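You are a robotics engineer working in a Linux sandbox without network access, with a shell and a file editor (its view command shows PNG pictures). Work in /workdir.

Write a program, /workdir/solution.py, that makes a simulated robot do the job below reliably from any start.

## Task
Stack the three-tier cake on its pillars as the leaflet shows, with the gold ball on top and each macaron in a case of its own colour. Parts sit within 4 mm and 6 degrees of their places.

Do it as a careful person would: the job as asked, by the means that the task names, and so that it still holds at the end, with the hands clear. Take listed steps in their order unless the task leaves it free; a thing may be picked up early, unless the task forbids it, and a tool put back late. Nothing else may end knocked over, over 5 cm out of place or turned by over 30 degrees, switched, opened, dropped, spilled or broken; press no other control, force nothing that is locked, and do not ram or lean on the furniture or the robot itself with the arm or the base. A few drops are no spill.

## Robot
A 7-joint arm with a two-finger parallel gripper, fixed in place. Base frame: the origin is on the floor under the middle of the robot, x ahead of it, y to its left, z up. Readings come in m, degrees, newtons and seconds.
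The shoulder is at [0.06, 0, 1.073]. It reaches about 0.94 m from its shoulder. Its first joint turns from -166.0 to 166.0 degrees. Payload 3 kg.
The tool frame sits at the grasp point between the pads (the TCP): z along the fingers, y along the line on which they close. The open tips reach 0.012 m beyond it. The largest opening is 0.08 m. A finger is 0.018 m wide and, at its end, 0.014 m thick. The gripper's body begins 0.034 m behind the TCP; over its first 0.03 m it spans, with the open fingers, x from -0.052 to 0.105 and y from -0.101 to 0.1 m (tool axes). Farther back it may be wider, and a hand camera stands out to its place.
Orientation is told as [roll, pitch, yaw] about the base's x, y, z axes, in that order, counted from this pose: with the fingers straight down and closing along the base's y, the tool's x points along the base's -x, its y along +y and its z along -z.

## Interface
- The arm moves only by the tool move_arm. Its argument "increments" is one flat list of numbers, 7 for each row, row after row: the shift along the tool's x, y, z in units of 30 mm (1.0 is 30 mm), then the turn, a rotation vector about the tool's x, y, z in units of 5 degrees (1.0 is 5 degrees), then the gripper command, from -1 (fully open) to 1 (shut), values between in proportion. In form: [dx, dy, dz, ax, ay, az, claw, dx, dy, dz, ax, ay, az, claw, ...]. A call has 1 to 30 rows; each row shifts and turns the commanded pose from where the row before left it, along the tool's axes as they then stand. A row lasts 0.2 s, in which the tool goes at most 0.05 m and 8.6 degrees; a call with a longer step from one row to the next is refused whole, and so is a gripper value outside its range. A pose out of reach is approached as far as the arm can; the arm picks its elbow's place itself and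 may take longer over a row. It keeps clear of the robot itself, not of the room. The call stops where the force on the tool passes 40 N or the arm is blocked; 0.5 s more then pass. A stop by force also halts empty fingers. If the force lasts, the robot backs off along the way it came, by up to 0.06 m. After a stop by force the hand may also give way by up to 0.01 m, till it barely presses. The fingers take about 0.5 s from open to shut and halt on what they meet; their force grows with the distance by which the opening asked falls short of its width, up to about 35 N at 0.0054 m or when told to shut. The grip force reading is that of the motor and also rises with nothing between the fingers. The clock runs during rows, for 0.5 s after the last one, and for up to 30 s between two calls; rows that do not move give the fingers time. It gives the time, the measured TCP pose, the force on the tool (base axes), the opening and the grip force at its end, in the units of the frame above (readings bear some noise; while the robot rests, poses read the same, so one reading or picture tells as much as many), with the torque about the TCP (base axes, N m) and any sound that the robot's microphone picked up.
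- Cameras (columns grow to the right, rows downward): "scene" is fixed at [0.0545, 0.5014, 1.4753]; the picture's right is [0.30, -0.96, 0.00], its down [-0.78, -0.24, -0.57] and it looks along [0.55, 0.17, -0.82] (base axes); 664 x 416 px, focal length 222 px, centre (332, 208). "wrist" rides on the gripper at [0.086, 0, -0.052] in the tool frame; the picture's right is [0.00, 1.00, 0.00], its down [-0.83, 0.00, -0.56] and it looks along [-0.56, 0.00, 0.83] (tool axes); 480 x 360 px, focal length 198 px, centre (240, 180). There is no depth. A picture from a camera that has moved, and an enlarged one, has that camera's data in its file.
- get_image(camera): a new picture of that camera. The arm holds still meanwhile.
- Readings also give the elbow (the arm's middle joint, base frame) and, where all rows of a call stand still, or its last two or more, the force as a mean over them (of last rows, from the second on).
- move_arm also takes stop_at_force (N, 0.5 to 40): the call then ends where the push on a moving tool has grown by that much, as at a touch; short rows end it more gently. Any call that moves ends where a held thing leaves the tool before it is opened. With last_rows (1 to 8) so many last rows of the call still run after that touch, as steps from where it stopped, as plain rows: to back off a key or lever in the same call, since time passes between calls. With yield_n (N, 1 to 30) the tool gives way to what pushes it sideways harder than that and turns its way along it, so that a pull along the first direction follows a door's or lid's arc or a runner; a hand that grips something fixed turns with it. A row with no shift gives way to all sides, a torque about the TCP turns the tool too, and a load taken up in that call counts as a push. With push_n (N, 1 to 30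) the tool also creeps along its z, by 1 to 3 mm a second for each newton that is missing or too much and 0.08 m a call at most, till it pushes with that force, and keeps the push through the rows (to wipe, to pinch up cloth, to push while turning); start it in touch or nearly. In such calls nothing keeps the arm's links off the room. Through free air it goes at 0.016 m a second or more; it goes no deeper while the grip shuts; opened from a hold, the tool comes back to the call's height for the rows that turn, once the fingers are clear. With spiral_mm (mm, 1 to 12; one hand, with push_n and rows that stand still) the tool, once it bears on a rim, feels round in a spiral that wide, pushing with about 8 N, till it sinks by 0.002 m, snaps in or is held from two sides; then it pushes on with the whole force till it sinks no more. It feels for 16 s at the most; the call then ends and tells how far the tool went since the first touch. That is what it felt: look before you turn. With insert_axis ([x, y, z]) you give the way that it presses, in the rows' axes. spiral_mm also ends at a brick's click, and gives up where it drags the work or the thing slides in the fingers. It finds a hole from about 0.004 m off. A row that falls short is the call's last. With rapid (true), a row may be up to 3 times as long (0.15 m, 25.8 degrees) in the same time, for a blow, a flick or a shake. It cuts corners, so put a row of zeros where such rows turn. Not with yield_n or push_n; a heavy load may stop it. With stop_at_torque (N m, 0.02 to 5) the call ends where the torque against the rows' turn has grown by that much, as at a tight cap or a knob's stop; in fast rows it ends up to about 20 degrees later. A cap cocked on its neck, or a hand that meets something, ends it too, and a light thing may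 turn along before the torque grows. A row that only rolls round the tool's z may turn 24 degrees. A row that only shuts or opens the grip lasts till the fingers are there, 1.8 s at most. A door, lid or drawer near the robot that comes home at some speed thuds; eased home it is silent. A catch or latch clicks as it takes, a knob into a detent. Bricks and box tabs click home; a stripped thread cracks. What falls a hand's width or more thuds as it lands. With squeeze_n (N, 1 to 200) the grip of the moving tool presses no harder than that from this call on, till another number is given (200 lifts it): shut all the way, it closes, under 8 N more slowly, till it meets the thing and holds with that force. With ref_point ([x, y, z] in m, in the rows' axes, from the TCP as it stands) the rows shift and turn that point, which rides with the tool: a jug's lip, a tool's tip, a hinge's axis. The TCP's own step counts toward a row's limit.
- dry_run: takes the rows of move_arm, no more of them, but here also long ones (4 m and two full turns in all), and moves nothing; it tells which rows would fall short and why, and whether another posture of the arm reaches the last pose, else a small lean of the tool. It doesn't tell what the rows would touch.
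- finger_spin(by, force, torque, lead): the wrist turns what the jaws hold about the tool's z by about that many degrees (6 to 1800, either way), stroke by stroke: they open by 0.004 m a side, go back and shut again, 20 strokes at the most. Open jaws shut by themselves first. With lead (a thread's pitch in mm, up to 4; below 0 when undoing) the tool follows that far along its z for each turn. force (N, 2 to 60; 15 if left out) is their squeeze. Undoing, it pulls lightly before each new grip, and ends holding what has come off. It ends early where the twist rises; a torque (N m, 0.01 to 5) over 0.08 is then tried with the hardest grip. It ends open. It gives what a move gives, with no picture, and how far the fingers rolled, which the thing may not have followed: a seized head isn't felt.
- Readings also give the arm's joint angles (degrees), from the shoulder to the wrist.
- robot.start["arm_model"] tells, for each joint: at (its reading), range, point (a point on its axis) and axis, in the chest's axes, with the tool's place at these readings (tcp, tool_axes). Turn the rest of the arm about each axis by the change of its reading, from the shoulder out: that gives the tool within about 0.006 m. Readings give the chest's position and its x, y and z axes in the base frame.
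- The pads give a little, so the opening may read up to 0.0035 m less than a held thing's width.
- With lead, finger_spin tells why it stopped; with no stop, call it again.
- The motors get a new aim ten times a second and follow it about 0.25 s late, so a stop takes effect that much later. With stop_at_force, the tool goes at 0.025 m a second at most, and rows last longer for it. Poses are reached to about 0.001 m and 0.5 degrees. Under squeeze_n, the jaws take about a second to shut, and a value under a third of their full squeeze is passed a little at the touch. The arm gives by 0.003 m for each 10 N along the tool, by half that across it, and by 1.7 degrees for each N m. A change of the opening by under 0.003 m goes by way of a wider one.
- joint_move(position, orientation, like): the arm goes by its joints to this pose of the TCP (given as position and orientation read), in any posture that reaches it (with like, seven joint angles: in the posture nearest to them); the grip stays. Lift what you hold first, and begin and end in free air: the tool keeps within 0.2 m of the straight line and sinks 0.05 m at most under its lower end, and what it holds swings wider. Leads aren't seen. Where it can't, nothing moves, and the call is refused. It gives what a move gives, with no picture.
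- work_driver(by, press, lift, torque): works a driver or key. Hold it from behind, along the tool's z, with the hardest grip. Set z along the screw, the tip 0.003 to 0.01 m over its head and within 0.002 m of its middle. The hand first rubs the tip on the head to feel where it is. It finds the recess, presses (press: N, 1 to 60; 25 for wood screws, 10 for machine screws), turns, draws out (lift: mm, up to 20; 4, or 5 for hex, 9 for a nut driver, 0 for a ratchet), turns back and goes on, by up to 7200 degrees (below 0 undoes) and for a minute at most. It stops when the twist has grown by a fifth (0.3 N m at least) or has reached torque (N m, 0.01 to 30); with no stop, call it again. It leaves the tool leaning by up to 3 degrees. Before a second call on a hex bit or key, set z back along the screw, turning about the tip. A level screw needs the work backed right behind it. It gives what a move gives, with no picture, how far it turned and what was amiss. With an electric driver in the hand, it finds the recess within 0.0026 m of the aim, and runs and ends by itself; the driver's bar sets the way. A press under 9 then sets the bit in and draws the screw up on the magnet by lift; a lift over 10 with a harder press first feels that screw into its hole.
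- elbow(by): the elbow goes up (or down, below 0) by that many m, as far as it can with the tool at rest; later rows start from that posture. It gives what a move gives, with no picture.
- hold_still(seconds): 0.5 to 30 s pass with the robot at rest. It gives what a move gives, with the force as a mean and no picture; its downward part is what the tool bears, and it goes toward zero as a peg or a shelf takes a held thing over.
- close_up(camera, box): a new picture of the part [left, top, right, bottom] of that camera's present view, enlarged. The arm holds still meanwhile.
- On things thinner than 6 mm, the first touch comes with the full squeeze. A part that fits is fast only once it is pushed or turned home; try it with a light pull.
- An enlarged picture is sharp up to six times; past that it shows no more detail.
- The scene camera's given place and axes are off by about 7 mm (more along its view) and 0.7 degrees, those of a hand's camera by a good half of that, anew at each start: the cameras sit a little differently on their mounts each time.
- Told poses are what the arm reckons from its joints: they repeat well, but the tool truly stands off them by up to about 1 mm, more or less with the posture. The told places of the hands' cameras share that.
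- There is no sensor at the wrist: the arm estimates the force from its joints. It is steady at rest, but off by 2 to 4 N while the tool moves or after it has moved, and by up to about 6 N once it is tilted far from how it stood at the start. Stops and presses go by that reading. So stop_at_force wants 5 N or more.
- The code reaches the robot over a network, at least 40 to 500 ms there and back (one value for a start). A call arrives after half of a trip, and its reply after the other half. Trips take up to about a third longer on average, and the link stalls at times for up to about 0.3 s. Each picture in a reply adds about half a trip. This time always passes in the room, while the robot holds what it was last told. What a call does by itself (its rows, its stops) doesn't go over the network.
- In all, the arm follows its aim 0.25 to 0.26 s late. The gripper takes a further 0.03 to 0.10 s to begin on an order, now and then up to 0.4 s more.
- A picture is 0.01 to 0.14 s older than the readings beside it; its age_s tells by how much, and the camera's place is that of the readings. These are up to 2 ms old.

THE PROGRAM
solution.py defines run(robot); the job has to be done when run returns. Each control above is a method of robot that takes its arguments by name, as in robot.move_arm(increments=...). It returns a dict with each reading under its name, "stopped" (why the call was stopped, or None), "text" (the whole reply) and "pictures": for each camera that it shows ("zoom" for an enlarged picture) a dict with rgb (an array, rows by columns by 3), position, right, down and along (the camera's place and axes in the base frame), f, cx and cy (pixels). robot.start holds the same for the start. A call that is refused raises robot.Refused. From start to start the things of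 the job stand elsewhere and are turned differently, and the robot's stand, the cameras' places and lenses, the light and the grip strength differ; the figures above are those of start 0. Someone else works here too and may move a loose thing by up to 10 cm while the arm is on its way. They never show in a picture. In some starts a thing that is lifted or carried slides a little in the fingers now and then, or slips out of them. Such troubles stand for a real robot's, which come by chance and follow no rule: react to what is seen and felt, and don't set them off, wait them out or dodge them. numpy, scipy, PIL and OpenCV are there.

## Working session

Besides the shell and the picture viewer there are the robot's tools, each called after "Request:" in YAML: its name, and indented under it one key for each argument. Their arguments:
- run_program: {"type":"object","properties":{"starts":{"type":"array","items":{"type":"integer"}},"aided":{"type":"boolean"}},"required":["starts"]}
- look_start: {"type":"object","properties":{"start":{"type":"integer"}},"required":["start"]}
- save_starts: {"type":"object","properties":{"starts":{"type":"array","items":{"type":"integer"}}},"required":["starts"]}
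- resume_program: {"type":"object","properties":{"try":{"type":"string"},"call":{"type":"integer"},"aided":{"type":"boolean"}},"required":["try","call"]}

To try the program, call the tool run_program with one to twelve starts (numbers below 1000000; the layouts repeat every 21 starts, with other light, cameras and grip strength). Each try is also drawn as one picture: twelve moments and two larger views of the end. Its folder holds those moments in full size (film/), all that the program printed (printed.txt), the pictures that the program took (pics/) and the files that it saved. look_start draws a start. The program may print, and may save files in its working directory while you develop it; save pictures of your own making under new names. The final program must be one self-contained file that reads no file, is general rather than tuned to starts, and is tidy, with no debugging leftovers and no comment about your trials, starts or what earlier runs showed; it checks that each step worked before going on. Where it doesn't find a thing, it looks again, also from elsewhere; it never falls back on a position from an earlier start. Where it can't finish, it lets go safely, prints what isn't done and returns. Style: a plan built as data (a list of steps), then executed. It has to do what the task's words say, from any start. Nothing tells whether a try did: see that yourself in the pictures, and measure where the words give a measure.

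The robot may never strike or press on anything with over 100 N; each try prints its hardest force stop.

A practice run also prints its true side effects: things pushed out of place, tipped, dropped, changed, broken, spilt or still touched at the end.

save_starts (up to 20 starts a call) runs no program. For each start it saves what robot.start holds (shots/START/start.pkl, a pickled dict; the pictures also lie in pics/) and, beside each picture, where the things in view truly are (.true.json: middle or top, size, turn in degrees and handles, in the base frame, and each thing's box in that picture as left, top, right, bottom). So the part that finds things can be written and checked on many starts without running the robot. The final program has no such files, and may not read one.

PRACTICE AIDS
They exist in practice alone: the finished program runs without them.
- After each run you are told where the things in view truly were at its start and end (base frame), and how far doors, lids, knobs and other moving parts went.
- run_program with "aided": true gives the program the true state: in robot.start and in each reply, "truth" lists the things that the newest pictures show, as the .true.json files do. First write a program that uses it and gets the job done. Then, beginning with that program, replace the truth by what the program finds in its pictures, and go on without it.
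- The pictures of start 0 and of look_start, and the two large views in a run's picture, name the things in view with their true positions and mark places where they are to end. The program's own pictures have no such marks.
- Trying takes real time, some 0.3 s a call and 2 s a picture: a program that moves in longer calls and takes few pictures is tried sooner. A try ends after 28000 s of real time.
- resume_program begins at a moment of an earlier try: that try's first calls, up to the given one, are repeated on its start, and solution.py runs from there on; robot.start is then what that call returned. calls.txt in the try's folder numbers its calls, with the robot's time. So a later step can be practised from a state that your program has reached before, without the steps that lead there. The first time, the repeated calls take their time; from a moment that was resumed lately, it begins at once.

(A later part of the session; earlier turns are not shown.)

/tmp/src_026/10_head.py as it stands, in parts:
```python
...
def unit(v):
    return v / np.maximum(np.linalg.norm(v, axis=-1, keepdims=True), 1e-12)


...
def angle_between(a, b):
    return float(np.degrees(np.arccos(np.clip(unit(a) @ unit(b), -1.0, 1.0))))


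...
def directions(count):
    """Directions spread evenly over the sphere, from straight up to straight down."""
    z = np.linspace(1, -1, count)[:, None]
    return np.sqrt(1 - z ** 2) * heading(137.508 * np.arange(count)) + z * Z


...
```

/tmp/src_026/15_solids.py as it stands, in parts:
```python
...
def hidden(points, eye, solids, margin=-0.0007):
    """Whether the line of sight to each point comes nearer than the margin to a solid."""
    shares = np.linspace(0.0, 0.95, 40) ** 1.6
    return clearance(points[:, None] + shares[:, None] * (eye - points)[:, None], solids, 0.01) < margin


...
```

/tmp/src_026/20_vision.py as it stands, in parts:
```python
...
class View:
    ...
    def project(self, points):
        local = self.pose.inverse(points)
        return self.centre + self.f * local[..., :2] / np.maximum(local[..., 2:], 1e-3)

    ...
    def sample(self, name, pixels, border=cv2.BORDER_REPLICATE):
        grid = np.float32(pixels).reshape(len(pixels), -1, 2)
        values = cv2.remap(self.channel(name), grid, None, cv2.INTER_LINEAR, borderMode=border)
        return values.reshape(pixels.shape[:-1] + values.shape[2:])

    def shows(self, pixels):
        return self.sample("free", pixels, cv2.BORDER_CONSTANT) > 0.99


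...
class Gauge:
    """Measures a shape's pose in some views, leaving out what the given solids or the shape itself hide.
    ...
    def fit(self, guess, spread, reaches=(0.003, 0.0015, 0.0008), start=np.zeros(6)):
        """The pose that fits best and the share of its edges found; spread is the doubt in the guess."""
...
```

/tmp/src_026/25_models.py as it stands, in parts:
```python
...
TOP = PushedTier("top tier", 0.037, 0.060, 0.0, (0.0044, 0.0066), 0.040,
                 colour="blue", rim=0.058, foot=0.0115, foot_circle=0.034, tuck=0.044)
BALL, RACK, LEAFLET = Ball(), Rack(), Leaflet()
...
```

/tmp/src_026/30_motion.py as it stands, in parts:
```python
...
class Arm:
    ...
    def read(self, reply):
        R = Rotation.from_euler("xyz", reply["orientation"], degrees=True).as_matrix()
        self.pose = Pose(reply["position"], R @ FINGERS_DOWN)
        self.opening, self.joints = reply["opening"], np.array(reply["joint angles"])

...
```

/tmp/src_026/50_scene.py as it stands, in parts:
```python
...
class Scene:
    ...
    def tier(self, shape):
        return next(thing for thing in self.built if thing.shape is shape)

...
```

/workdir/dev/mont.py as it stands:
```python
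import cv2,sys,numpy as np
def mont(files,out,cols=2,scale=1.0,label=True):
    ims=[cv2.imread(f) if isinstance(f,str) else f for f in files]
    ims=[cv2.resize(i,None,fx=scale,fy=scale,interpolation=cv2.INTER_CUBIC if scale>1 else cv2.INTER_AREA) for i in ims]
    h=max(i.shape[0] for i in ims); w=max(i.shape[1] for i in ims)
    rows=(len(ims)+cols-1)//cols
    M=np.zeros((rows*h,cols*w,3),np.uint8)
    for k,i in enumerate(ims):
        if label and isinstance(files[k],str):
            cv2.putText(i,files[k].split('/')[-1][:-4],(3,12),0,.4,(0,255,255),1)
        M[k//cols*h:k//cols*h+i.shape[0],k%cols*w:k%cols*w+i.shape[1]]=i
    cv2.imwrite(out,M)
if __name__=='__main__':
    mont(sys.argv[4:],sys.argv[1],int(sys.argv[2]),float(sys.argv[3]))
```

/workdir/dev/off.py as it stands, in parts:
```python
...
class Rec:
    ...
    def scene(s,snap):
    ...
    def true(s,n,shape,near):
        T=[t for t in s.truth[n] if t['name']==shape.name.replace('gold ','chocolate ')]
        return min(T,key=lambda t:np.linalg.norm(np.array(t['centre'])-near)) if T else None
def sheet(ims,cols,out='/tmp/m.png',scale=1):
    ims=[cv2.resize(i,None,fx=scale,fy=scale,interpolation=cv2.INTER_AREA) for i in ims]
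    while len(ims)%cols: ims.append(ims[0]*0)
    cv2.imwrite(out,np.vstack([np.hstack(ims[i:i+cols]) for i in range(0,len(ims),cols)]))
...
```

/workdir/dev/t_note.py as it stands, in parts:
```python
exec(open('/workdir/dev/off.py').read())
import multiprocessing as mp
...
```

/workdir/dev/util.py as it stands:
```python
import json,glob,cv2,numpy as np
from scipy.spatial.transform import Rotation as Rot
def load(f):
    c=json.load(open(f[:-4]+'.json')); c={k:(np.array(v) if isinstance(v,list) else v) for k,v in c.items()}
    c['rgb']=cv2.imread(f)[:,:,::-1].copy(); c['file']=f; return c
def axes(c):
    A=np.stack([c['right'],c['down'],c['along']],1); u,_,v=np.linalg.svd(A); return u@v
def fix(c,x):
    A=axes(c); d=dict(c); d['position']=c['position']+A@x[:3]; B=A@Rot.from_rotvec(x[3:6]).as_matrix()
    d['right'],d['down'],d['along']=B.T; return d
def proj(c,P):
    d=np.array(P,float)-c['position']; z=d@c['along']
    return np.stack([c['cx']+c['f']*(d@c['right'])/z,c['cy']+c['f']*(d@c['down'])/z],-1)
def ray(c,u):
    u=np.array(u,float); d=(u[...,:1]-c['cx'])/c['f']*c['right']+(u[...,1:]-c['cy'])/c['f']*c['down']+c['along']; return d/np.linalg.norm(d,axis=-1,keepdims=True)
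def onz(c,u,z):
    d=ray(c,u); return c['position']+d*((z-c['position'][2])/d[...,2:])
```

```bash
cd /workdir; for s in 45 69 70; do echo "--- $s"; sed -n '/== gold ball/,$p' runs/026_start$s/log.txt | cut -c1-200; done
```

```text
--- 45
[723 p182] == gold ball into the top tier 0
[737 p187] remeasure gold ball True [1.0, 1.0] err [-0.6 -1.8  1.7] tilt 74.9/76 (0.1)
[737 p187] choose_grips 0  (0.0)
[737 p187] choose_grips 6 [783.6 370.9 762.1] r 0.81 q [22. 42. 53. 82.] lean 34 (0.9)
[741 p188] remeasure gold ball True [0.98, 1.0] err [-0.1 -1.5  0.8] tilt 75.7/76 (0.1)
[745 p188] grasp [785.  371.6 761.4] r 0.81 q [21. 42. 55. 82.] lean 35 real q [23.1, 75.9, -3.4, 45.9, 45.6, 55.9, 81.2] open 28.7 (0.2)
[748 p189] measure_held [0.98, 0.97] open 28.7 g18.5 in hand [0.  0.2 5.3] axis [-36.2  20.7] err [-0.  -0.8  0.6] tilt 74.9/76 (0.1)
[752 p190] measure_held [1.0, 0.99] open 28.7 g18.7 in hand [ 1.3 -0.1  6.3] axis [-36.2  20.6] err [-0.1 -0.9  0.7] tilt 76.1/77 (0.1)
[755 p190] lower True off [ 0.5 -0.1 -0.4] hand [286.  504.6 760.8] r 0.55 q [62. 13. 73. 15.] lean 36 (0.0)
[760 p190] let_go [0.273, 0.486, 0.751] t76 (0.0)
[760 p190] put_down gold ball [-299.2  163.4   15.7] (0.5)
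[764 p192] remeasure gold ball True [1.0, 1.0] err [-0.5 -1.4  0.8] tilt 74.4/76 (0.1)
[764 p192] choose_grips 4 [283.6 504.1 761.1] r 0.55 q [65.  3. 82.  3.] lean 39 (0.0)
[768 p193] remeasure gold ball True [1.0, 1.0] err [-0.5 -1.3  1.1] tilt 74.7/76 (0.1)
[772 p193] grasp [283.4 504.2 761.4] r 0.55 q [66.  0. 83.  9.] lean 40 real q [57.4, 52.0, 10.5, 86.3, -7.1, 82.6, 13.4] open 30.8 (0.2)
[775 p194] measure_held [1.0, 1.0] open 30.8 g18.5 in hand [-0.7 -0.2  5.3] axis [-34.7   0.1] err [ 0.1 -0.7  1.3] tilt 74.6/76 (0.1)
[779 p195] measure_held [1.0, 1.0] open 30.8 g18.2 in hand [-1.7  0.9  4.7] axis [-34.3   0.1] err [ 0.8 -1.1  0.3] tilt 1.0/1 (0.2)
[780 p196] track 0.95 moved [0.3 0.  0.3] -0.1 (0.1)
[782 p197] measure_held [0.88, 0.96] open 30.8 g18.0 in hand [-1.8  1.2  5.2] axis [-20.    0.1] err [-4.2 -2.3  0.8] tilt 14.5/1 (0.1)
[785 p197]    stopped: stopped in row 7: the force on the tool changed by as much as was asked; the commanded pose now lies on the ro [-1.6, -0.7, 0.6]
[785 p197] lower False off [-0.9 -0.3 37.1] hand [ 504.6  332.9 1059.3] r 0.56 q [  34.    7.   86. -163.] lean 20 (0.0)
[787 p198] measure_held [0.81, 0.94] open 30.8 g18.8 in hand [-1.8  0.6  4.8] axis [-39.7   0. ] err [ 1.1 -0.6  0.5] tilt 19.6/21 (0.2)
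[788 p199] track 0.96 moved [0.6 0.1 0.2] -0.0 (0.2)
[790 p200] measure_held [0.88, 0.92] open 30.6 g17.7 in hand [-1.8  1.3  5. ] axis [-48.2   2.3] err [ 3.9 -0.6  0.4] tilt 9.0/2 (0.1)
[793 p200]    stopped: stopped in row 6: the force on the tool changed by as much as was asked; the commanded pose now lies on the ro [-3.1, -0.9, -0.5]
[793 p200] lower False off [ 0.1  0.2 39.4] hand [ 509.4  334.7 1059.1] r 0.56 q [  31.   13.  123. -160.] lean 48 (0.0)
[795 p201] measure_held [0.89, 0.97] open 30.6 g17.3 in hand [-2.   0.8  5.1] axis [-36.    2.2] err [ 0.9 -0.6  0.1] tilt 12.8/12 (0.1)
[796 p202] track 0.96 moved [-0.2  0.2  0.5] 0.0 (0.1)
[798 p203] measure_held [0.94, 0.85] open 30.6 g17.7 in hand [-1.6  1.   4.9] axis [-38.3   2.4] err [ 1.9 -1.   0.4] tilt 2.5/1 (0.1)
[801 p203]    stopped: stopped in row 6: the force on the tool changed by as much as was asked; the commanded pose now lies on the ro [-1.7, -1.6, -0.3]
[801 p203] lower False off [ 0.3  0.2 40.2] hand [ 504.2  332.8 1061.1] r 0.56 q [  33.   10.  109. -162.] lean 38 (0.0)
[802 p203] TROUBLE Trouble it doesn't go into its seat 
[803 p203] == gold ball into the top tier 1
[806 p204] measure_held [0.77, 0.74] open 30.4 g17.2 in hand [-1.5  0.9  5.1] axis [-42.    4.6] err [2.7 0.8 0.4] tilt 4.0/3 (0.1)
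[807 p205] track 0.94 moved [0.3 0.  0.2] 0.1 (0.1)
[809 p206] measure_held [0.82, 0.85] open 30.4 g17.4 in hand [-1.5  0.8  5.4] axis [-44.8   4.5] err [ 3.9  0.8 -0.3] tilt 3.0/5 (0.1)
[812 p206]    stopped: stopped in row 7: the force on the tool changed by as much as was asked; the commanded pose now lies on the ro [-1.4, -0.7, -0.9]
[812 p206] lower False off [-0.3 -0.2 39.1] hand [ 505.6  334.1 1059.7] r 0.56 q [  36.    1.  121. -173.] lean 45 (0.0)
[814 p207] measure_held [0.92, 0.91] open 30.4 g17.9 in hand [-1.7  0.7  5.3] axis [-41.7   4.7] err [ 3.8  0.4 -0.1] tilt 3.0/11 (0.2)
[815 p208] track 0.98 moved [-0.2 -0.5  0.2] -0.1 (0.1)
[817 p209] measure_held [0.81, 0.75] open 30.4 g17.7 in hand [-1.6  0.9  5.2] axis [-41.7   4.7] err [ 3.6  0.9 -0.4] tilt 0.3/8 (0.1)
[820 p209]    stopped: stopped in row 6: the force on the tool changed by as much as was asked; the commanded pose now lies on the ro [-0.7, 0.0, 0.1]
[820 p209] lower False off [ 0.4  0.3 39.6] hand [ 507.6  335.3 1060.1] r 0.56 q [  37.    1.  117. -172.] lean 42 (0.0)
[822 p210] measure_held [0.75, 0.85] open 30.4 g16.8 in hand [-1.3  0.9  4.9] axis [-54.4   4.6] err [8.6 3.7 0.3] tilt 13.2/10 (0.1)
[823 p211] track 0.95 moved [-0.  -0.3  0.1] -0.0 (0.1)
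[825 p212] measure_held [0.82, 0.71] open 30.4 g16.9 in hand [-1.4  0.7  5.2] axis [-57.2   5.1] err [ 8.8  4.2 -1.7] tilt 3.5/23 (0.2)
[830 p212] lower True off [ 0.2  0.1 -0. ] hand [ 504.3  333.  1019.2] r 0.56 q [  36.    2.  133. -173.] lean 57 (0.0)
[835 p212] let_go [0.482, 0.322, 1.01] t69 (0.0)
[839 p214] stick False 3 [75, 21]
[839 p214] inspect 0.78 off seat [-2.1 -0.4  0.1] err [ 17.9   9.5 -12.3] tilt 2.7/69 (1.7)
[842 p214] end real 2003 cpu 93
--- 69
[698 p176] == gold ball into the top tier 0
[702 p178] remeasure gold ball True [1.0, 1.0] err [-0.3 -1.5  0.4] tilt 75.4/76 (0.1)
[702 p178] choose_grips 0  (0.1)
[702 p178] choose_grips 6 [824.5 336.1 761.3] r 0.84 q [  23.    5.   49. -198.] lean 13 (0.8)
[706 p179] remeasure gold ball True [1.0, 0.99] err [-0.3 -1.5  0.2] tilt 75.7/76 (0.1)
[710 p179] grasp [824.3 336.5 760.2] r 0.84 q [  23.    5.   50. -198.] lean 13 real q [27.4, 81.4, -11.5, 35.4, 18.3, 52.1, -200.9] open 30.7 (0.1)
[713 p180] measure_held [1.0, 1.0] open 30.7 g17.8 in hand [0.9 0.1 4.2] axis [ 41.4 -48.1] err [ 0.4 -0.9  0.3] tilt 75.5/76 (0.1)
[717 p181] measure_held [1.0, 0.78] open 30.7 g17.9 in hand [1.1 1.4 4.6] axis [ 41.6 -48. ] err [ 0.7 -1.9  0.2] tilt 76.7/77 (0.1)
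[720 p181]    stopped: stopped in row 9: the force on the tool changed by as much as was asked; the commanded pose now lies on the ro [-0.5, 2.7, 3.8]
[720 p181] lower True off [-0.2  0.3 -0.1] hand [218.9 593.9 760.3] r 0.61 q [ 77. -24.  34. -63.] lean 13 (0.0)
[725 p181] let_go [0.203, 0.584, 0.751] t76 (0.0)
[725 p181] put_down gold ball [-291.2  184.4   15.9] (0.8)
[729 p183] remeasure gold ball True [1.0, 1.0] err [ 0.1 -0.9  0.5] tilt 75.4/76 (0.1)
[729 p183] choose_grips 4 [222.9 594.1 760.3] r 0.62 q [67. 24. 81. 27.] lean 40 (0.0)
[733 p184] remeasure gold ball True [1.0, 1.0] err [-0.4 -0.7  0.2] tilt 75.9/76 (0.1)
[737 p184] grasp [222.6 594.6 759.7] r 0.62 q [67. 24. 82. 26.] lean 41 real q [74.5, 58.3, -10.1, 75.4, 32.5, 84.0, 22.3] open 30.6 (0.1)
[740 p185] measure_held [0.99, 0.99] open 30.6 g17.4 in hand [1.4 0.1 4.8] axis [-33.8   0.3] err [-0.6 -1.5  0.4] tilt 74.8/76 (0.1)
[744 p186] measure_held [0.77, 0.78] open 30.2 g16.4 in hand [0.  0.4 3.1] axis [-37.3  -0.5] err [ 3.7 -2.8 -0.5] tilt 3.3/6 (0.1)
[745 p187] track 0.95 moved [-0.5 -0.  -0.5] -0.0 (0.1)
[747 p188] measure_held [0.77, 0.71] open 30.2 g16.1 in hand [-0.5  0.7  3.7] axis [-31.1  -1.2] err [ 0.9 -4.5 -0.4] tilt 6.4/8 (0.1)
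[750 p188]    stopped: stopped in row 6: the force on the tool changed by as much as was asked; the commanded pose now lies on the ro [-1.6, 1.0, 3.7]
[750 p188] lower False off [ 0.9  0.6 39.7] hand [ 434.   404.6 1060.2] r 0.55 q [  42.   14.   97. -157.] lean 31 (0.0)
[752 p189] measure_held [0.77, 0.88] open 30.2 g16.5 in hand [-0.3  0.2  3.4] axis [26.9 -3.6] err [-14.3  -9.8   9. ] tilt 58.4/8 (0.1)
[753 p190] track 0.96 moved [-0.5 -0.2 -0.7] -0.3 (0.1)
[756 p191] measure_held [0.8, 1.0] open 30.2 g16.3 in hand [-0.3  0.3  2.7] axis [72.5 -3.8] err [-29.1 -13.9  -3.8] tilt 45.9/61 (0.1)
[761 p191] lower True off [0.3 0.3 0.3] hand [ 430.8  403.1 1018.9] r 0.55 q [  54. -125.   44.  -30.] lean 73 (0.0)
[766 p191] let_go [0.445, 0.418, 1.024] t113 (0.0)
[770 p193] stick False 1 [7, 23]
[770 p193] inspect 0.77 off seat [ 0.3  0.3 -1. ] err [-13.8 -14.5 -26.8] tilt 0.5/113 (1.9)
[772 p193] end real 1854 cpu 78
--- 70
[683 p168] == gold ball into the top tier 0
[687 p170] remeasure gold ball True [1.0, 1.0] err [-0.3  0.6  0.4] tilt 75.8/76 (0.1)
[687 p170] choose_grips 0  (0.0)
[687 p170] choose_grips 6 [814.5 419.3 759.9] r 0.86 q [27. 57. 33. 95.] lean 44 (0.9)
[690 p170] swing False [ 50.  77. -44.  56. 101.  42.  98.] -> [ 50.  77. -44.  56. 101.  42.  98.] z 0.81
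[693 p171] remeasure gold ball True [1.0, 1.0] err [-0.4  0.7  0.4] tilt 76.0/76 (0.1)
[697 p171] grasp [813.3 417.5 761.7] r 0.86 q [29. 64. 22. 96.] lean 44 real q [32.8, 77.4, -7.8, 49.6, 68.6, 25.9, 98.7] open 30.2 (1.7)
[700 p172] measure_held [1.0, 0.99] open 30.2 g17.7 in hand [ 1.1 -0.8  7.3] axis [-10.3  57.7] err [-0.7  1.6  0.2] tilt 76.2/76 (0.2)
[704 p173] measure_held [0.99, 0.99] open 30.2 g18.0 in hand [0.4 0.9 6.7] axis [-10.2  57.5] err [-0.8  0.3  0.5] tilt 75.6/76 (0.1)
[707 p173]    stopped: stopped in row 8: the force on the tool changed by as much as was asked; the commanded pose now lies on the ro [-0.3, 0.9, 4.3]
[707 p173] lower True off [-0.4  0.4  0.1] hand [182.7 537.3 761.9] r 0.55 q [76.  5. 70. 19.] lean 32 (0.0)
[712 p173] let_go [0.191, 0.517, 0.751] t76 (0.0)
[712 p173] put_down gold ball [-278.   114.3   16.1] (1.1)
[716 p175] remeasure gold ball True [1.0, 1.0] err [-1.1  0.4  0.3] tilt 75.3/76 (0.1)
[716 p175] choose_grips 4 [178.5 536.9 760.2] r 0.55 q [ 85. -23.  74. -23.] lean 40 (0.1)
[720 p176] remeasure gold ball True [1.0, 1.0] err [-0.8  0.5  0.5] tilt 76.1/76 (0.1)
[724 p176] grasp [178.2 537.3 760. ] r 0.55 q [ 85. -22.  76. -24.] lean 41 real q [71.1, 49.7, 16.0, 93.1, -33.6, 79.4, -16.9] open 30.4 (0.1)
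[727 p177] measure_held [0.89, 0.89] open 30.4 g18.4 in hand [0.2 0.  5.2] axis [-34.3  -0.4] err [-1.   0.1  0.4] tilt 75.7/76 (0.1)
[730 p178] measure_held [0.96, 0.95] open 30.4 g18.2 in hand [ 2.  -1.2  4.9] axis [-33.2  -0.5] err [0.1 1.5 0.7] tilt 1.1/0 (0.1)
[731 p179] track 0.87 moved [-0.3 -0.1  0. ] -0.0 (0.2)
[733 p180] measure_held [0.73, 0.79] open 30.4 g18.8 in hand [-1.3 -1.1  6.1] axis [-67.   -1.3] err [7.2 4.9 3.8] tilt 33.6/1 (0.1)
[738 p180] lower True off [-0.2 -0.1  1.1] hand [ 436.8  406.5 1019.9] r 0.55 q [  41.   18.  144. -162.] lean 67 (0.0)
[743 p180] let_go [0.417, 0.395, 1.01] t71 (0.0)
[747 p182] stick True 72 [91, 24]
[750 p183] stick True 72 [91, 24, 24]
[750 p183] inspect TROUBLE Trouble it doesn't sit right
[750 p183] TROUBLE Trouble it doesn't sit right 
[753 p183] == gold ball into the top tier 1
[757 p185] remeasure gold ball True [0.98, 0.97] err [0.6 0.5 3.1] tilt 69.7/71 (0.1)
[757 p185] choose_grips 6 [ 437.1  406.2 1023.6] r 0.55 q [ 43.  11. 113.  15.] lean 45 (0.1)
[761 p186] remeasure gold ball True [0.94, 0.99] err [-0.6  1.2  0.9] tilt 70.3/71 (0.1)
[765 p186] grasp [ 435.7  407.4 1020.8] r 0.55 q [ 43.  10. 113.  15.] lean 45 real q [39.1, 34.0, 5.5, 77.4, 8.2, 112.6, 16.5] open 30.7 (0.1)
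[768 p187] measure_held [0.99, 0.85] open 30.7 g18.0 in hand [1.9 0.8 4.6] axis [-23.8   0.7] err [-0.7  0.3  1.5] tilt 69.0/71 (0.1)
[771 p188] measure_held [0.76, 0.77] open 30.7 g18.3 in hand [0.5 0.9 5.1] axis [-24.7  -1. ] err [-1.2  1.6 -0. ] tilt 1.9/2 (0.2)
[772 p189] track 0.85 moved [-0.7  0.7 -0.4] 0.1 (0.1)
[774 p190] measure_held [0.7, 0.69] open 30.7 g18.1 in hand [0.1 0.9 5.5] axis [-25.    0.2] err [-0.9  0.5 -0.1] tilt 1.2/2 (0.2)
[779 p190] lower True off [0.3 0.4 0.8] hand [ 429.7  403.4 1023. ] r 0.55 q [ 47. -19.  22.  33.] lean 25 (0.0)
[784 p190] let_go [0.431, 0.404, 0.998] t0 (0.0)
[788 p192] stick False 0 [55, 24]
[788 p192] inspect 0.99 off seat [0.4 0.6 0.5] err [-0.2  0.5  0.1] tilt 0.4/0 (1.7)
[790 p192] end real 2016 cpu 86
```

```bash
cd /workdir; cat /tmp/stray.txt | cut -c1-130
```

```text
 0 21.0  yellow z 19 t  1 OK  2 rank [0] close 1.00 1.0mm 1d admit True rests True tint 1.00 14s
 1 21.1  pink m z 13 t  0 OK  2 rank [0] close 1.00 0.5mm 1d admit True rests True tint 1.00 10s
 2 21.2  teal m z 17 t  1 OK  3 rank [0] close 1.00 0.3mm 0d admit True rests True tint 1.00 12s
 3 21.3  long p z  8 t 90 OK  2 rank [0] close 0.99 0.0mm 0d admit True rests True tint 1.00 16s
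 4 21.4  long p z  8 t 90 OK  2 rank [0] close 1.00 0.0mm 0d admit True rests True tint 1.00 17s
 5 21.5  long p z 61 t  1 OK  2 rank [0] close 0.95 0.0mm 0d admit True rests True tint 1.00 18s
 6 21.6  long p z 85 t  0 OK  2 rank [0, 1] close 0.93 0.0mm 0d admit True rests True tint 0.92 19s
 7 21.7  short  z  7 t 91 BAD 0 rank [] 18s
 8 21.8  short  z 57 t 19 BAD 0 rank [] 18s
 9 21.9  short  z 52 t  0 OK  3 rank [0] close 0.95 1.0mm 1d admit True rests True tint 1.00 22s
10 21.10 short  z 46 t  0 OK  1 rank [0] close 0.96 0.0mm 0d admit True rests True tint 0.98 26s
11 22.0  yellow z 13 t  0 OK  3 rank [0] close 1.00 0.5mm 1d admit True rests True tint 1.00 18s
12 22.2  teal m z 24 t  1 OK  3 rank [0] close 1.00 0.0mm 1d admit True rests True tint 1.00 14s
13 22.3  long p z  7 t 89 OK  3 rank [0] close 1.00 0.0mm 0d admit True rests True tint 1.00 17s
14 22.4  long p z 61 t  0 OK  1 rank [0] close 0.93 0.0mm 0d admit True rests True tint 1.00 70s
15 22.5  long p z127 t  0 OK  2 rank [0] close 0.95 0.0mm 0d admit True rests True tint 0.94 89s
16 22.6  long p z  9 t 90 OK  2 rank [0] close 0.97 0.1mm 0d admit True rests True tint 1.00 71s
17 22.7  short  z 53 t  1 OK  1 rank [0] close 0.91 2.5mm 3d admit True rests True tint 1.00 52s
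18 22.8  short  z 52 t  1 OK  1 rank [0] close 0.97 0.3mm 0d admit True rests True tint 1.00 22s
19 22.9  short  z 25 t118 OK  3 rank [0] close 1.00 0.0mm 0d admit True rests True tint 1.00 19s
20 22.10 short  z 53 t  1 OK  3 rank [0] close 0.95 0.9mm 1d admit True rests True tint 1.00 21s
21 22.11 gold b z 14 t 76 OK  1 rank [0] close 1.00 1.1mm 1d admit True rests True tint 0.97 36s
22 26.0  yellow z 12 t  1 OK  1 rank [0] close 1.00 0.4mm 0d admit True rests True tint 1.00 14s
23 26.3  long p z 61 t  0 OK  2 rank [0] close 0.96 0.1mm 0d admit True rests True tint 1.00 21s
24 26.4  long p z 85 t  0 OK  3 rank [0] close 0.95 0.0mm 0d admit True rests True tint 0.92 22s
25 26.5  long p z  7 t 90 OK  3 rank [0] close 1.00 0.0mm 0d admit True rests True tint 1.00 22s
26 26.6  long p z 61 t  0 OK  4 rank [0] close 0.92 0.0mm 0d admit True rests True tint 1.00 24s
27 26.7  short  z  7 t 90 OK  1 rank [0] close 1.00 0.1mm 0d admit True rests True tint 1.00 24s
28 26.8  short  z 52 t  0 OK  1 rank [0] close 0.97 1.9mm 2d admit True rests True tint 1.00 25s
29 26.9  short  z 12 t 90 OK  1 rank [0] close 1.00 0.0mm 0d admit True rests True tint 1.00 23s
30 26.10 short  z 13 t 80 BAD 2 rank [] 22s
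31 26.11 gold b z 15 t 76 OK  4 rank [0] close 0.98 0.6mm 1d admit True rests True tint 0.86 41s
32 27.0  yellow z 21 t 90 OK  3 rank [2] close 1.00 0.3mm 0d admit True rests True tint 0.75 17s
33 27.3  long p z 61 t  0 OK  1 rank [0] close 0.95 0.0mm 0d admit True rests True tint 0.99 18s
34 27.4  long p z 21 t 75 OK  4 rank [0, 2] close 1.00 0.0mm 0d admit True rests True tint 0.93 20s
35 27.5  long p z 61 t  0 OK  2 rank [0] close 0.97 0.0mm 0d admit True rests True tint 0.97 22s
36 27.6  long p z 61 t  0 OK  1 rank [0] close 0.95 0.1mm 0d admit True rests True tint 0.93 20s
37 27.7  short  z 75 t  3 OK  3 rank [0] close 0.96 0.0mm 0d admit True rests True tint 1.00 22s
38 27.8  short  z 52 t  1 OK  3 rank [0] close 0.98 0.4mm 0d admit True rests True tint 1.00 22s
39 27.9  short  z 52 t  1 OK  2 rank [0] close 0.99 0.1mm 0d admit True rests True tint 1.00 22s
40 27.10 short  z 59 t  0 OK  2 rank [0] close 0.98 0.0mm 0d admit True rests True tint 0.90 22s
41 27.11 gold b z 13 t180 OK  2 rank [0] close 1.00 0.4mm 0d admit True rests True tint 0.80 37s
42 29.0  yellow z 24 t  1 OK  2 rank [0] close 0.99 0.6mm 1d admit True rests True tint 1.00 18s
43 29.1  pink m z 12 t  1 OK  3 rank [1] close 1.00 0.2mm 0d admit True rests True tint 1.00 11s
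44 29.2  long p z 55 t  0 OK  1 rank [0] close 0.94 0.0mm 0d admit True rests True tint 0.90 21s
45 29.3  long p z 80 t 90 OK  3 rank [1] close 0.98 0.0mm 0d admit True rests True tint 1.00 19s
46 29.4  long p z 85 t  0 OK  2 rank [0] close 0.95 0.0mm 0d admit True rests True tint 0.82 23s
47 29.5  long p z 38 t 90 OK  3 rank [0] close 0.99 0.0mm 0d admit True rests True tint 0.98 21s
48 29.6  gold b z 14 t 78 OK  4 rank [0] close 1.00 0.7mm 1d admit True rests True tint 0.99 45s
49 30.0  yellow z 24 t179 OK  4 rank [2] close 0.98 1.2mm 6d admit True rests True tint 1.00 19s
50 30.3  long p z 67 t  0 OK  1 rank [0] close 0.93 0.1mm 0d admit True rests True tint 1.00 18s
51 30.4  long p z127 t  0 OK  2 rank [0] close 0.95 0.2mm 0d admit True rests True tint 0.87 20s
52 30.5  long p z 80 t 90 OK  4 rank [0] close 0.99 0.0mm 0d admit True rests True tint 1.00 19s
53 30.6  long p z 61 t  0 OK  3 rank [0] close 0.95 0.1mm 0d admit True rests True tint 1.00 21s
54 30.7  short  z 51 t  5 OK  3 rank [0] close 0.96 0.1mm 0d admit True rests True tint 1.00 22s
55 30.8  short  z 18 t 74 OK  2 rank [0] close 0.99 0.0mm 0d admit True rests True tint 1.00 24s
56 30.9  short  z 52 t  0 OK  3 rank [0] close 0.98 0.3mm 0d admit True rests True tint 1.00 25s
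57 30.10 short  z 52 t  7 OK  1 rank [0] close 1.00 0.2mm 0d admit True rests True tint 1.00 28s
58 30.11 gold b z 16 t 76 OK  2 rank [0] close 0.99 0.5mm 1d admit True rests True tint 0.92 45s
```

```bash
cd /workdir; export OMP_NUM_THREADS=1; cat > /tmp/v.py <<'E'
exec(open('/workdir/dev/off.py').read())
ims=[]
for s,ns in ((45,(195,197,198,200)),(69,(185,186,188,189)),(70,(178,180,188,190))):
    R=Rec(f'runs/026_start{s}')
    for n in ns:
        ims.append(cv2.imread(R.files[n])); cv2.putText(ims[-1],f'{s}.{n}',(5,25),0,.8,(0,0,255),2)
sheet(ims,4,scale=.8)
E
python3 /tmp/v.py
```

```text
(no output)
```

View /tmp/m.png

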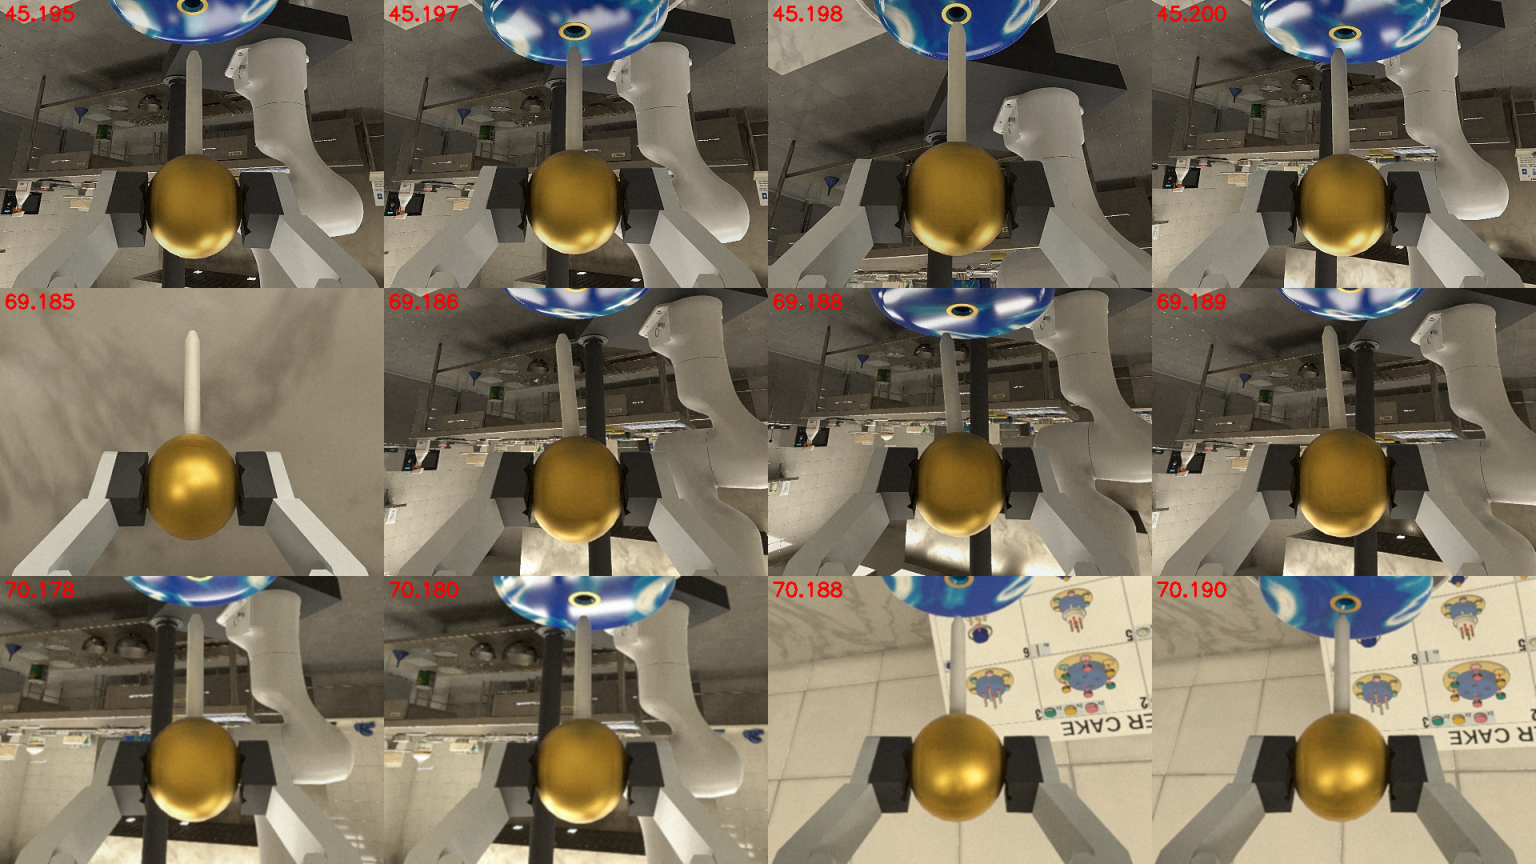

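```bash
cd /workdir; echo 63; sed -n '/== top tier/,$p' runs/026_start63/log.txt | cut -c1-230 | head -24; echo 51; sed -n '/== middle tier/,/== short pillar 1/p' runs/026_start51/log.txt | cut -c1-200; sed -n '/== top tier/,$p' runs/026_start51/log.txt | cut -c1-200 | head -12; echo 47; sed -n '/== pink macaron into case 6/,$p' runs/026_start47/log.txt | cut -c1-260 | head -16
```

```text
63
[607 p152] == top tier onto the short pillars 0
[611 p154] remeasure top tier True [1.0, 1.0] err [-0.9  1.2  0. ] tilt 0.5/0 dyaw 4.0 (0.1)
[617 p156] find_feet [0.65, 0.8] err [-0.9  1.2  0. ] tilt 0.5/0 dyaw 1.4 (1.1)
[617 p156] choose_grips 0  (0.0)
[617 p156] slides_to_edge 19 from [-167.    42.1    0. ] yaw -3 to [-152.   27.    0.] yaw -3 grip 135 (0.5)
[619 p156] swing False [  66.   27.   21.  120.  -14.   50. -173.] -> [  66.   27.   21.  120.  -14.   50. -173.] z 0.83
[622 p157] remeasure top tier True [0.97, 0.92] err [-0.7  1.   0. ] tilt 0.8/0 dyaw 1.4 (0.2)
[627 p158] reach_for 0.61 (0.3)
[631 p158] slide top tier to [-152.   27.    0.] [ 93.5 491.9 770.8] r 0.49 q [  86.   -1.   40. -182.] lean 15 real q [  64.    24.7   22.   125.3  -13.7   47.9 -173.6] (0.3)
[636 p160] remeasure top tier True [0.94, 0.94] err [-0.5  0.1  0. ] tilt 0.1/0 dyaw 7.0 (0.1)
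[642 p162] find_feet [0.7, 0.84] err [-0.5  0.1  0. ] tilt 0.1/0 dyaw -0.4 (0.9)
[642 p162] choose_grips 4 [ 40.8 407.7 762.8] r 0.41 q [123. -79.  91. -93.] lean 90 (0.0)
[643 p162]    dry: would fall short: row 14, 15, 16, 17, 18 (row 14: the arm would meet the robot's body; short by 0.013 m and 7.0 degrees; no clear posture reaches the last pose from here; it does with the tool turned 
[644 p162]    dry: would fall short: row 18, 19, 20, 21, 22, 23, 24, 25, 26 (row 18: the arm would meet the robot's body; short by 0.017 m and 12.0 degrees; no clear posture reaches the last pose from here; it does with
[645 p162]    dry: would fall short: row 19, 20, 21, 22, 23, 24, 25, 26, 27, 28, 29, 30 (row 19: the arm would meet the robot's body; short by 0.003 m and 3.0 degrees; no clear posture reaches the last pose from here; i
[646 p162]    dry: would fall short: row 14, 15, 16, 17 (row 14: the arm would meet the robot's body; short by 0.013 m and 7.0 degrees; no clear posture reaches the last pose from here; it does with the tool turned by [
[647 p162]    dry: would fall short: row 17, 18, 19, 20, 21, 22, 23, 24 (row 17: the arm would meet the robot's body; short by 0.015 m and 11.0 degrees; no clear posture reaches the last pose from here; it does with the
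[648 p162]    dry: would fall short: row 20, 21, 22, 23, 24, 25, 26, 27, 28, 29, 30 (row 20: the arm would meet the robot's body; short by 0.006 m and 6.0 degrees; no clear posture reaches the last pose from here; it do
[652 p163] remeasure top tier True [0.84, 0.86] err [-0.3  0.4  0. ] tilt 0.3/0 dyaw -0.4 (0.1)
[657 p164] reach_for 0.82 (3.3)
[659 p164] grasp [ 33.8 422.1 762.8] r 0.42 q [122. -66.  95. -99.] lean 90 real q [127.5, 50.5, -6.1, 119.8, -63.5, 90.7, -100.4] open 13.5 (3.3)
[662 p165] measure_held [0.93, 0.93] open 13.5 g43.0 in hand [ 0.7  7.6 59.5] axis [-0.2 89.5] err [-0.8  1.1  0. ] tilt 1.0/1 dyaw -0.3 (0.3)
[664 p165]    stopped: stopped in row 9: the held thing left the tool; the commanded pose is now the measured one [0.4, -0.8, 1.2]
[664 p165]     ['heard: thud, thud']
51
[378 p97] == middle tier onto the long pillars 0
[382 p99] remeasure middle tier True [0.87, 0.88] err [-0.8  0.6  1.2] tilt 0.1/0 dyaw -0.4 (0.1)
[382 p99] choose_grips 0  (0.0)
[382 p99] slides_to_edge 0 from [-306.3  277.9    0. ] yaw 49 to None (0.0)
[382 p99] slides_to_edge 42 from [-306.3  277.9    0. ] yaw 49 to [-291.3   46.5    0. ] yaw 49 grip -98 (2.1)
[386 p101] remeasure top tier True [0.97, 0.97] err [-0.1  1.   1.2] tilt 0.4/0 dyaw -0.0 (0.1)
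[386 p101] slides_to_edge 0 from [-460.1   59.9    0. ] yaw -0 to None (0.3)
[386 p101] slides_to_edge 0 from [-460.2   81.2    0. ] yaw -0 to None (0.2)
[386 p101] slides_to_edge 0 from [-460.1   38.7    0. ] yaw -0 to None (0.2)
[386 p101] slides_to_edge 0 from [-460.3  102.4    0. ] yaw -0 to None (0.2)
[386 p101] slides_to_edge 0 from [-460.3  123.6    0. ] yaw -0 to None (0.2)
[386 p101] slides_to_edge 0 from [-460.4  144.8    0. ] yaw -0 to None (0.3)
[386 p101] slides_to_edge 0 from [-460.1   59.9    0. ] yaw -0 to None (0.3)
[386 p101] slides_to_edge 2 from [-449.5   49.4    0. ] yaw -0 to [-434.5   27.     0. ] yaw -0 grip 124 (0.3)
[390 p102] remeasure top tier True [0.92, 0.87] err [-0.   1.1  1.2] tilt 0.4/0 dyaw -0.0 (0.2)
[395 p103] reach_for 0.86 (0.2)
[400 p103] slide top tier to [-449.5   49.4    0. ] [-44.5 677.1 774.7] r 0.69 q [ 99.   0.  40. -40.] lean 0 real q [ 97.2  40.6   1.3  96.1  -1.   43.1 -40.3] (0.3)
[404 p105] remeasure top tier True [0.98, 0.97] err [-0.9  1.5  1.2] tilt 0.3/0 dyaw 6.1 (0.1)
[408 p107] remeasure middle tier True [0.91, 0.91] err [-0.9  1.   1.2] tilt 0.3/0 dyaw -0.4 (0.1)
[408 p107] choose_grips 0  (0.0)
[408 p107] slides_to_edge 18 from [-306.4  278.1    0. ] yaw 49 to [-291.4   46.5    0. ] yaw 49 grip -98 (1.1)
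[412 p108] remeasure middle tier True [0.89, 0.89] err [-0.8  0.9  1.2] tilt 0.2/0 dyaw -0.3 (0.3)
[417 p109] reach_for 0.86 (0.4)
[419 p109] grasp [106.1 726.4 773.7] r 0.73 q [ 88. -31.  30. -14.] lean 20 real q [99.4, 52.0, -13.4, 90.8, -11.9, 26.8, -25.0] open 5.5 (0.4)
[421 p110] measure_held [0.46, 0.7] open 5.5 g15.8 in hand [  0.5 -75.9  36. ] axis [ -4.2 -22.5] err [ 1.5  2.  -8.7] tilt 5.0/0 dyaw -1.1 (0.2)
[423 p111] measure_held [0.76, 0.71] open 5.3 g14.6 in hand [  0.7 -76.2  36.1] axis [ -4.2 -22.2] err [ 0.9  2.5 -9.8] tilt 4.9/1 dyaw -1.3 (0.3)
[428 p111] let_go [0.018, 0.601, 0.774] t0 (0.0)
[428 p111] slide middle tier to [-291.4   46.5    0. ] [-48.2 552.2 772. ] r 0.56 q [101. -51.  23.  22.] lean 20 real q [131.   22.4 -27.6 130.3 -20.1  22.8  -5.3] (0.8)
[433 p113] remeasure middle tier False [0.43, 0.44] err [ 0.9  1.5 -8.8] tilt 4.9/0 dyaw -1.3 (0.2)
[439 p115] examine middle tier True 0.89 at [-291.1   45.4   34. ] err [-0.2  0.9  1.2] tilt 0.1/0 dyaw -0.3 (5.2)
[439 p115] choose_grips 4 [-44.3 558.9 764.2] r 0.57 q [122. -92.  89.  73.] lean 90 (0.0)
[443 p116] remeasure middle tier True [0.79, 0.8] err [-0.3  0.9  1.2] tilt 0.1/0 dyaw -0.3 (0.3)
[448 p117] reach_for 0.9 (0.4)
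[450 p117] grasp [-44.9 559.  763.6] r 0.57 q [122. -92.  89.  73.] lean 90 real q [130.8, 54.7, -9.4, 109.0, -87.1, 82.8, 73.3] open 13.8 (0.5)
[453 p118] measure_held [0.92, 0.92] open 13.8 g43.4 in hand [  0.3 -11.6  76. ] axis [  0.1 -89.8] err [-0.3  0.8  1.3] tilt 0.2/0 dyaw -0.0 (0.4)
[457 p119] measure_held [0.95, 0.95] open 13.8 g44.1 in hand [  0.7 -11.3  74.8] axis [  0.2 -89.8] err [-0.9  1.1  0.5] tilt 0.2/0 dyaw 0.1 (0.3)
[458 p120] track 0.67 moved [-0.2  0.5 -0.7] 0.2 (0.2)
[461 p120] lower True off [-0.  -0.3  0.2] hand [252.9 531.2 869. ] r 0.57 q [ 92. -74.  99.  61.] lean 90 (0.0)
[466 p120] let_go [0.325, 0.509, 0.88] t0 (0.0)
[470 p122] inspect 0.8 off seat [ 0.4  0.1 -0.6] err [-0.3  1.5  0.6] tilt 0.7/0 dyaw -0.6 (0.4)
[470 p122] == short pillar 1 into the middle tier 0
[603 p154] == top tier onto the short pillars 0
[607 p156] remeasure top tier True [0.97, 0.97] err [-0.6  1.6  1.2] tilt 0.2/0 dyaw 6.0 (0.1)
[613 p158] find_feet [0.85, 0.85] err [-0.6  1.6  1.2] tilt 0.2/0 dyaw -0.1 (1.0)
[613 p158] choose_grips 0  (0.0)
[613 p158] slides_to_edge 0 from [-450.9   49.8    0. ] yaw -6 to None (0.3)
[613 p158] slides_to_edge 0 from [-450.9   49.8    0. ] yaw -6 to None (0.3)
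[613 p158] TROUBLE Trouble it has no free way to the counter's edge 
[616 p158] == top tier onto the short pillars 1
[620 p160] remeasure top tier True [0.98, 0.98] err [-0.4  1.6  1.2] tilt 0.2/0 dyaw -0.1 (0.1)
[626 p162] find_feet [0.89, 0.88] err [-0.4  1.6  1.2] tilt 0.2/0 dyaw -0.1 (0.9)
[626 p162] choose_grips 0  (0.0)
[626 p162] slides_to_edge 0 from [-450.9   50.     0. ] yaw -6 to None (0.3)
47
[217 p58] == pink macaron into case 6 0
[221 p60] remeasure pink macaron True [1.0, 1.0] err [ 1.5 -0.8  2.1] tilt 0.8/0 (0.0)
[221 p60] choose_grips 6 [742.3 164.5 763. ] r 0.70 q [ 15. -14.  38. -93.] lean 9 (0.1)
[225 p61] remeasure pink macaron True [1.0, 1.0] err [ 1.5 -0.7  1.7] tilt 0.4/0 (0.1)
[232 p62] measure_held [1.0, 1.0] open 39.9 g9.5 in hand [-0.9 -0.8  9.2] axis [10.5 -0. ] err [ 1.1 -0.6  1.6] tilt 0.3/0 (0.1)
[234 p62]    stopped: stopped in row 8: the held thing left the tool; the commanded pose is now the measured one [-0.6, 2.9, -0.8]
[234 p62] travel TROUBLE Slipped it slipped from the fingers
[234 p62] TROUBLE Slipped it slipped from the fingers 
[237 p62] == pink macaron into case 6 1
[253 p67] remeasure pink macaron True [1.0, 1.0] err [0.6 0.1 2.8] tilt 1.5/180 (0.1)
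[253 p67] choose_grips 0  (0.0)
[253 p67] choose_grips 0  (1.2)
[253 p67] reach_for TROUBLE Trouble the fingers have no room round it
[253 p67] grasp TROUBLE Trouble the fingers have no room round it
[253 p67] TROUBLE Trouble the fingers have no room round it 
[256 p67] == pink macaron into case 6 2
```

```bash
cd /workdir; export OMP_NUM_THREADS=1; cat > /tmp/v.py <<'E'
exec(open('/workdir/dev/off.py').read())
ims=[]
for s,ns in ((45,(213,214)),(69,(192,193)),(70,(181,182,191,192))):
    R=Rec(f'runs/026_start{s}')
    for n in ns:
        ims.append(cv2.imread(R.files[n])); cv2.putText(ims[-1],f'{s}.{n}',(5,25),0,.8,(0,0,255),2)
sheet(ims,4,scale=.75)
E
python3 /tmp/v.py
```

```text
(no output)
```

View /tmp/m.png

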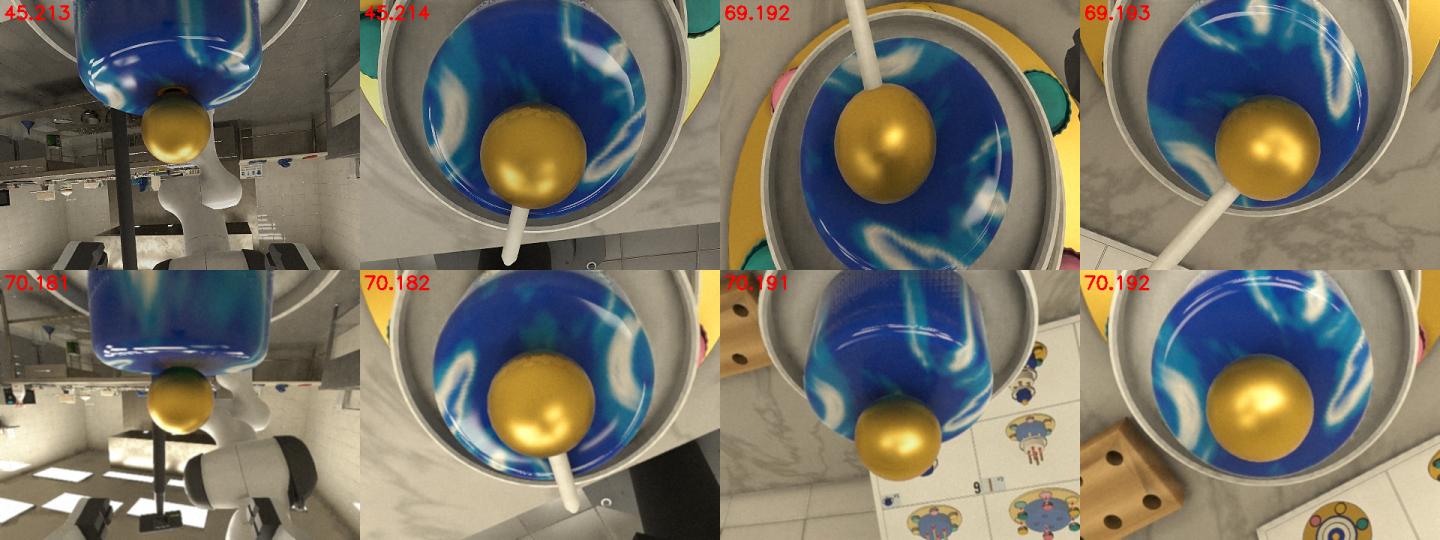

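```bash
cd /workdir; export OMP_NUM_THREADS=1; cat > dev/t_stick.py <<'E'
exec(open('/workdir/dev/off.py').read())
import multiprocessing as mp
def score(views,pose,solids,inn,out,sat,far,steep):
    axes, centre, solids = directions(12000), pose(BALL.middle), solids + BALL.solids(pose)[:1]
    points = centre - axes[:, None] * np.linspace(BALL.RADIUS + 0.003, far, 10)[:, None]
    best=[]
    tot,cnt=0,3.0
    for view in views:
        if angle_between(view.pose.p-centre,Z)>steep: continue
        across = unit(np.cross(axes[:, None], points - view.pose.p))
        light = [view.sample("light", view.project(points + offset * across)) for offset in (-out, -inn, inn, out)]
        seen = view.shows(view.project(points)) & ~hidden(points.reshape(-1, 3), view.pose.p, solids).reshape(len(axes), -1)
        steps = np.clip(np.minimum(light[1] - light[0], light[2] - light[3]) / sat, 0, 1)
        sh=np.sum(seen * steps * view.sample("white", view.project(points)), axis=1)
        tot=tot+sh; cnt=cnt+seen.sum(axis=1)
    s=tot/cnt
    return s.max(),angle_between(axes[s.argmax()],Z)
P=[(.0018,.0042,.4,.036,100),(.0018,.0042,.12,.045,50),(.002,.004,.12,.045,50),(.002,.004,.08,.05,50),(.0015,.0042,.15,.05,50)]
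def one(d):
    try: R=Rec(d)
    except Exception: return []
    out=[]
    for it in R.items:
        if it['name']!='inspect' or 'ball' not in it['args'][0][1]: continue
        sn=it['before']; sc=R.scene(sn); V=[R.view(sn['pic']+k,sn,.08) for k in (1,2)]
        seat=sc.tier(TOP).pose@TOP.socket_floors[0]; so=sc.solids()
        pose,sup=Gauge(BALL,V,so).fit(seat,(3,3,3,3,3,2))
        T=R.true(sn['pic']+2,BALL,pose.p)
        out.append(f"{d[5:]} tilt {T and T['tilt']} sup {sup:.2f} "+' | '.join('%.2f %3.0f'%score(V,pose,so,*p) for p in P))
    return out
if __name__=='__main__':
    with mp.Pool(2) as p: print('\n'.join(sum(p.map(one,sorted(glob.glob('runs/02[1-6]*')),1),[])))
E
python3 dev/t_stick.py
```

```text
021_start0 tilt 0 sup 0.86 0.40  66 | 0.33  61 | 0.30 115 | 0.26 119 | 0.26 114
021_start1 tilt 2 sup 0.95 0.44  63 | 0.34  61 | 0.33  98 | 0.34  58 | 0.31  98
021_start23 tilt 0 sup 0.91 0.56  58 | 0.47  59 | 0.47  59 | 0.44  64 | 0.44  64
021_start5 tilt 0 sup 0.95 0.40  67 | 0.26 117 | 0.24 113 | 0.26  73 | 0.27  92
021_start8 tilt 73 sup 0.85 0.70  87 | 0.66  79 | 0.66  79 | 0.66  75 | 0.66  77
022_start1 tilt 0 sup 0.99 0.29  61 | 0.31  72 | 0.31  72 | 0.33  63 | 0.31  63
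022_start23 tilt 0 sup 0.93 0.21  60 | 0.34  64 | 0.34  64 | 0.30  77 | 0.30  77
022_start9 tilt 0 sup 0.97 0.23  62 | 0.30  68 | 0.30  70 | 0.31  66 | 0.28  66
025_start42 tilt 0 sup 0.97 0.24  70 | 0.30 128 | 0.28 129 | 0.28 143 | 0.28 142
025_start46 tilt 0 sup 0.95 0.18  88 | 0.36  80 | 0.36  78 | 0.39  76 | 0.39  76
025_start48 tilt 1 sup 0.96 0.20  63 | 0.34  81 | 0.32  64 | 0.32  75 | 0.35  61
025_start49 tilt 0 sup 0.99 0.24  66 | 0.31 107 | 0.29 161 | 0.28 123 | 0.30  64
025_start50 tilt 0 sup 0.96 0.24  97 | 0.33  66 | 0.32  63 | 0.33  67 | 0.28  67
026_start43 tilt 0 sup 0.97 0.23  63 | 0.31  63 | 0.27  67 | 0.26  62 | 0.26  64
026_start45 tilt 69 sup 0.78 0.55  96 | 0.67  80 | 0.67  80 | 0.67  74 | 0.67  74
026_start65 tilt 0 sup 0.97 0.18  88 | 0.34  70 | 0.34  70 | 0.32 140 | 0.30  64
026_start67 tilt 0 sup 0.98 0.22  36 | 0.36  88 | 0.35  68 | 0.33  64 | 0.33  64
026_start69 tilt 113 sup 0.77 0.54 109 | 0.72 107 | 0.65 105 | 0.71 110 | 0.67 107
026_start70 tilt 71 sup 0.98 0.67  66 | 0.72  69 | 0.73  69 | 0.70  65 | 0.70  65
026_start70 tilt 0 sup 0.99 0.25  59 | 0.64 153 | 0.57 153 | 0.61 152 | 0.56 154
026_start71 tilt 2 sup 0.97 0.32  65 | 0.32  65 | 0.27  70 | 0.31  61 | 0.34  61
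```

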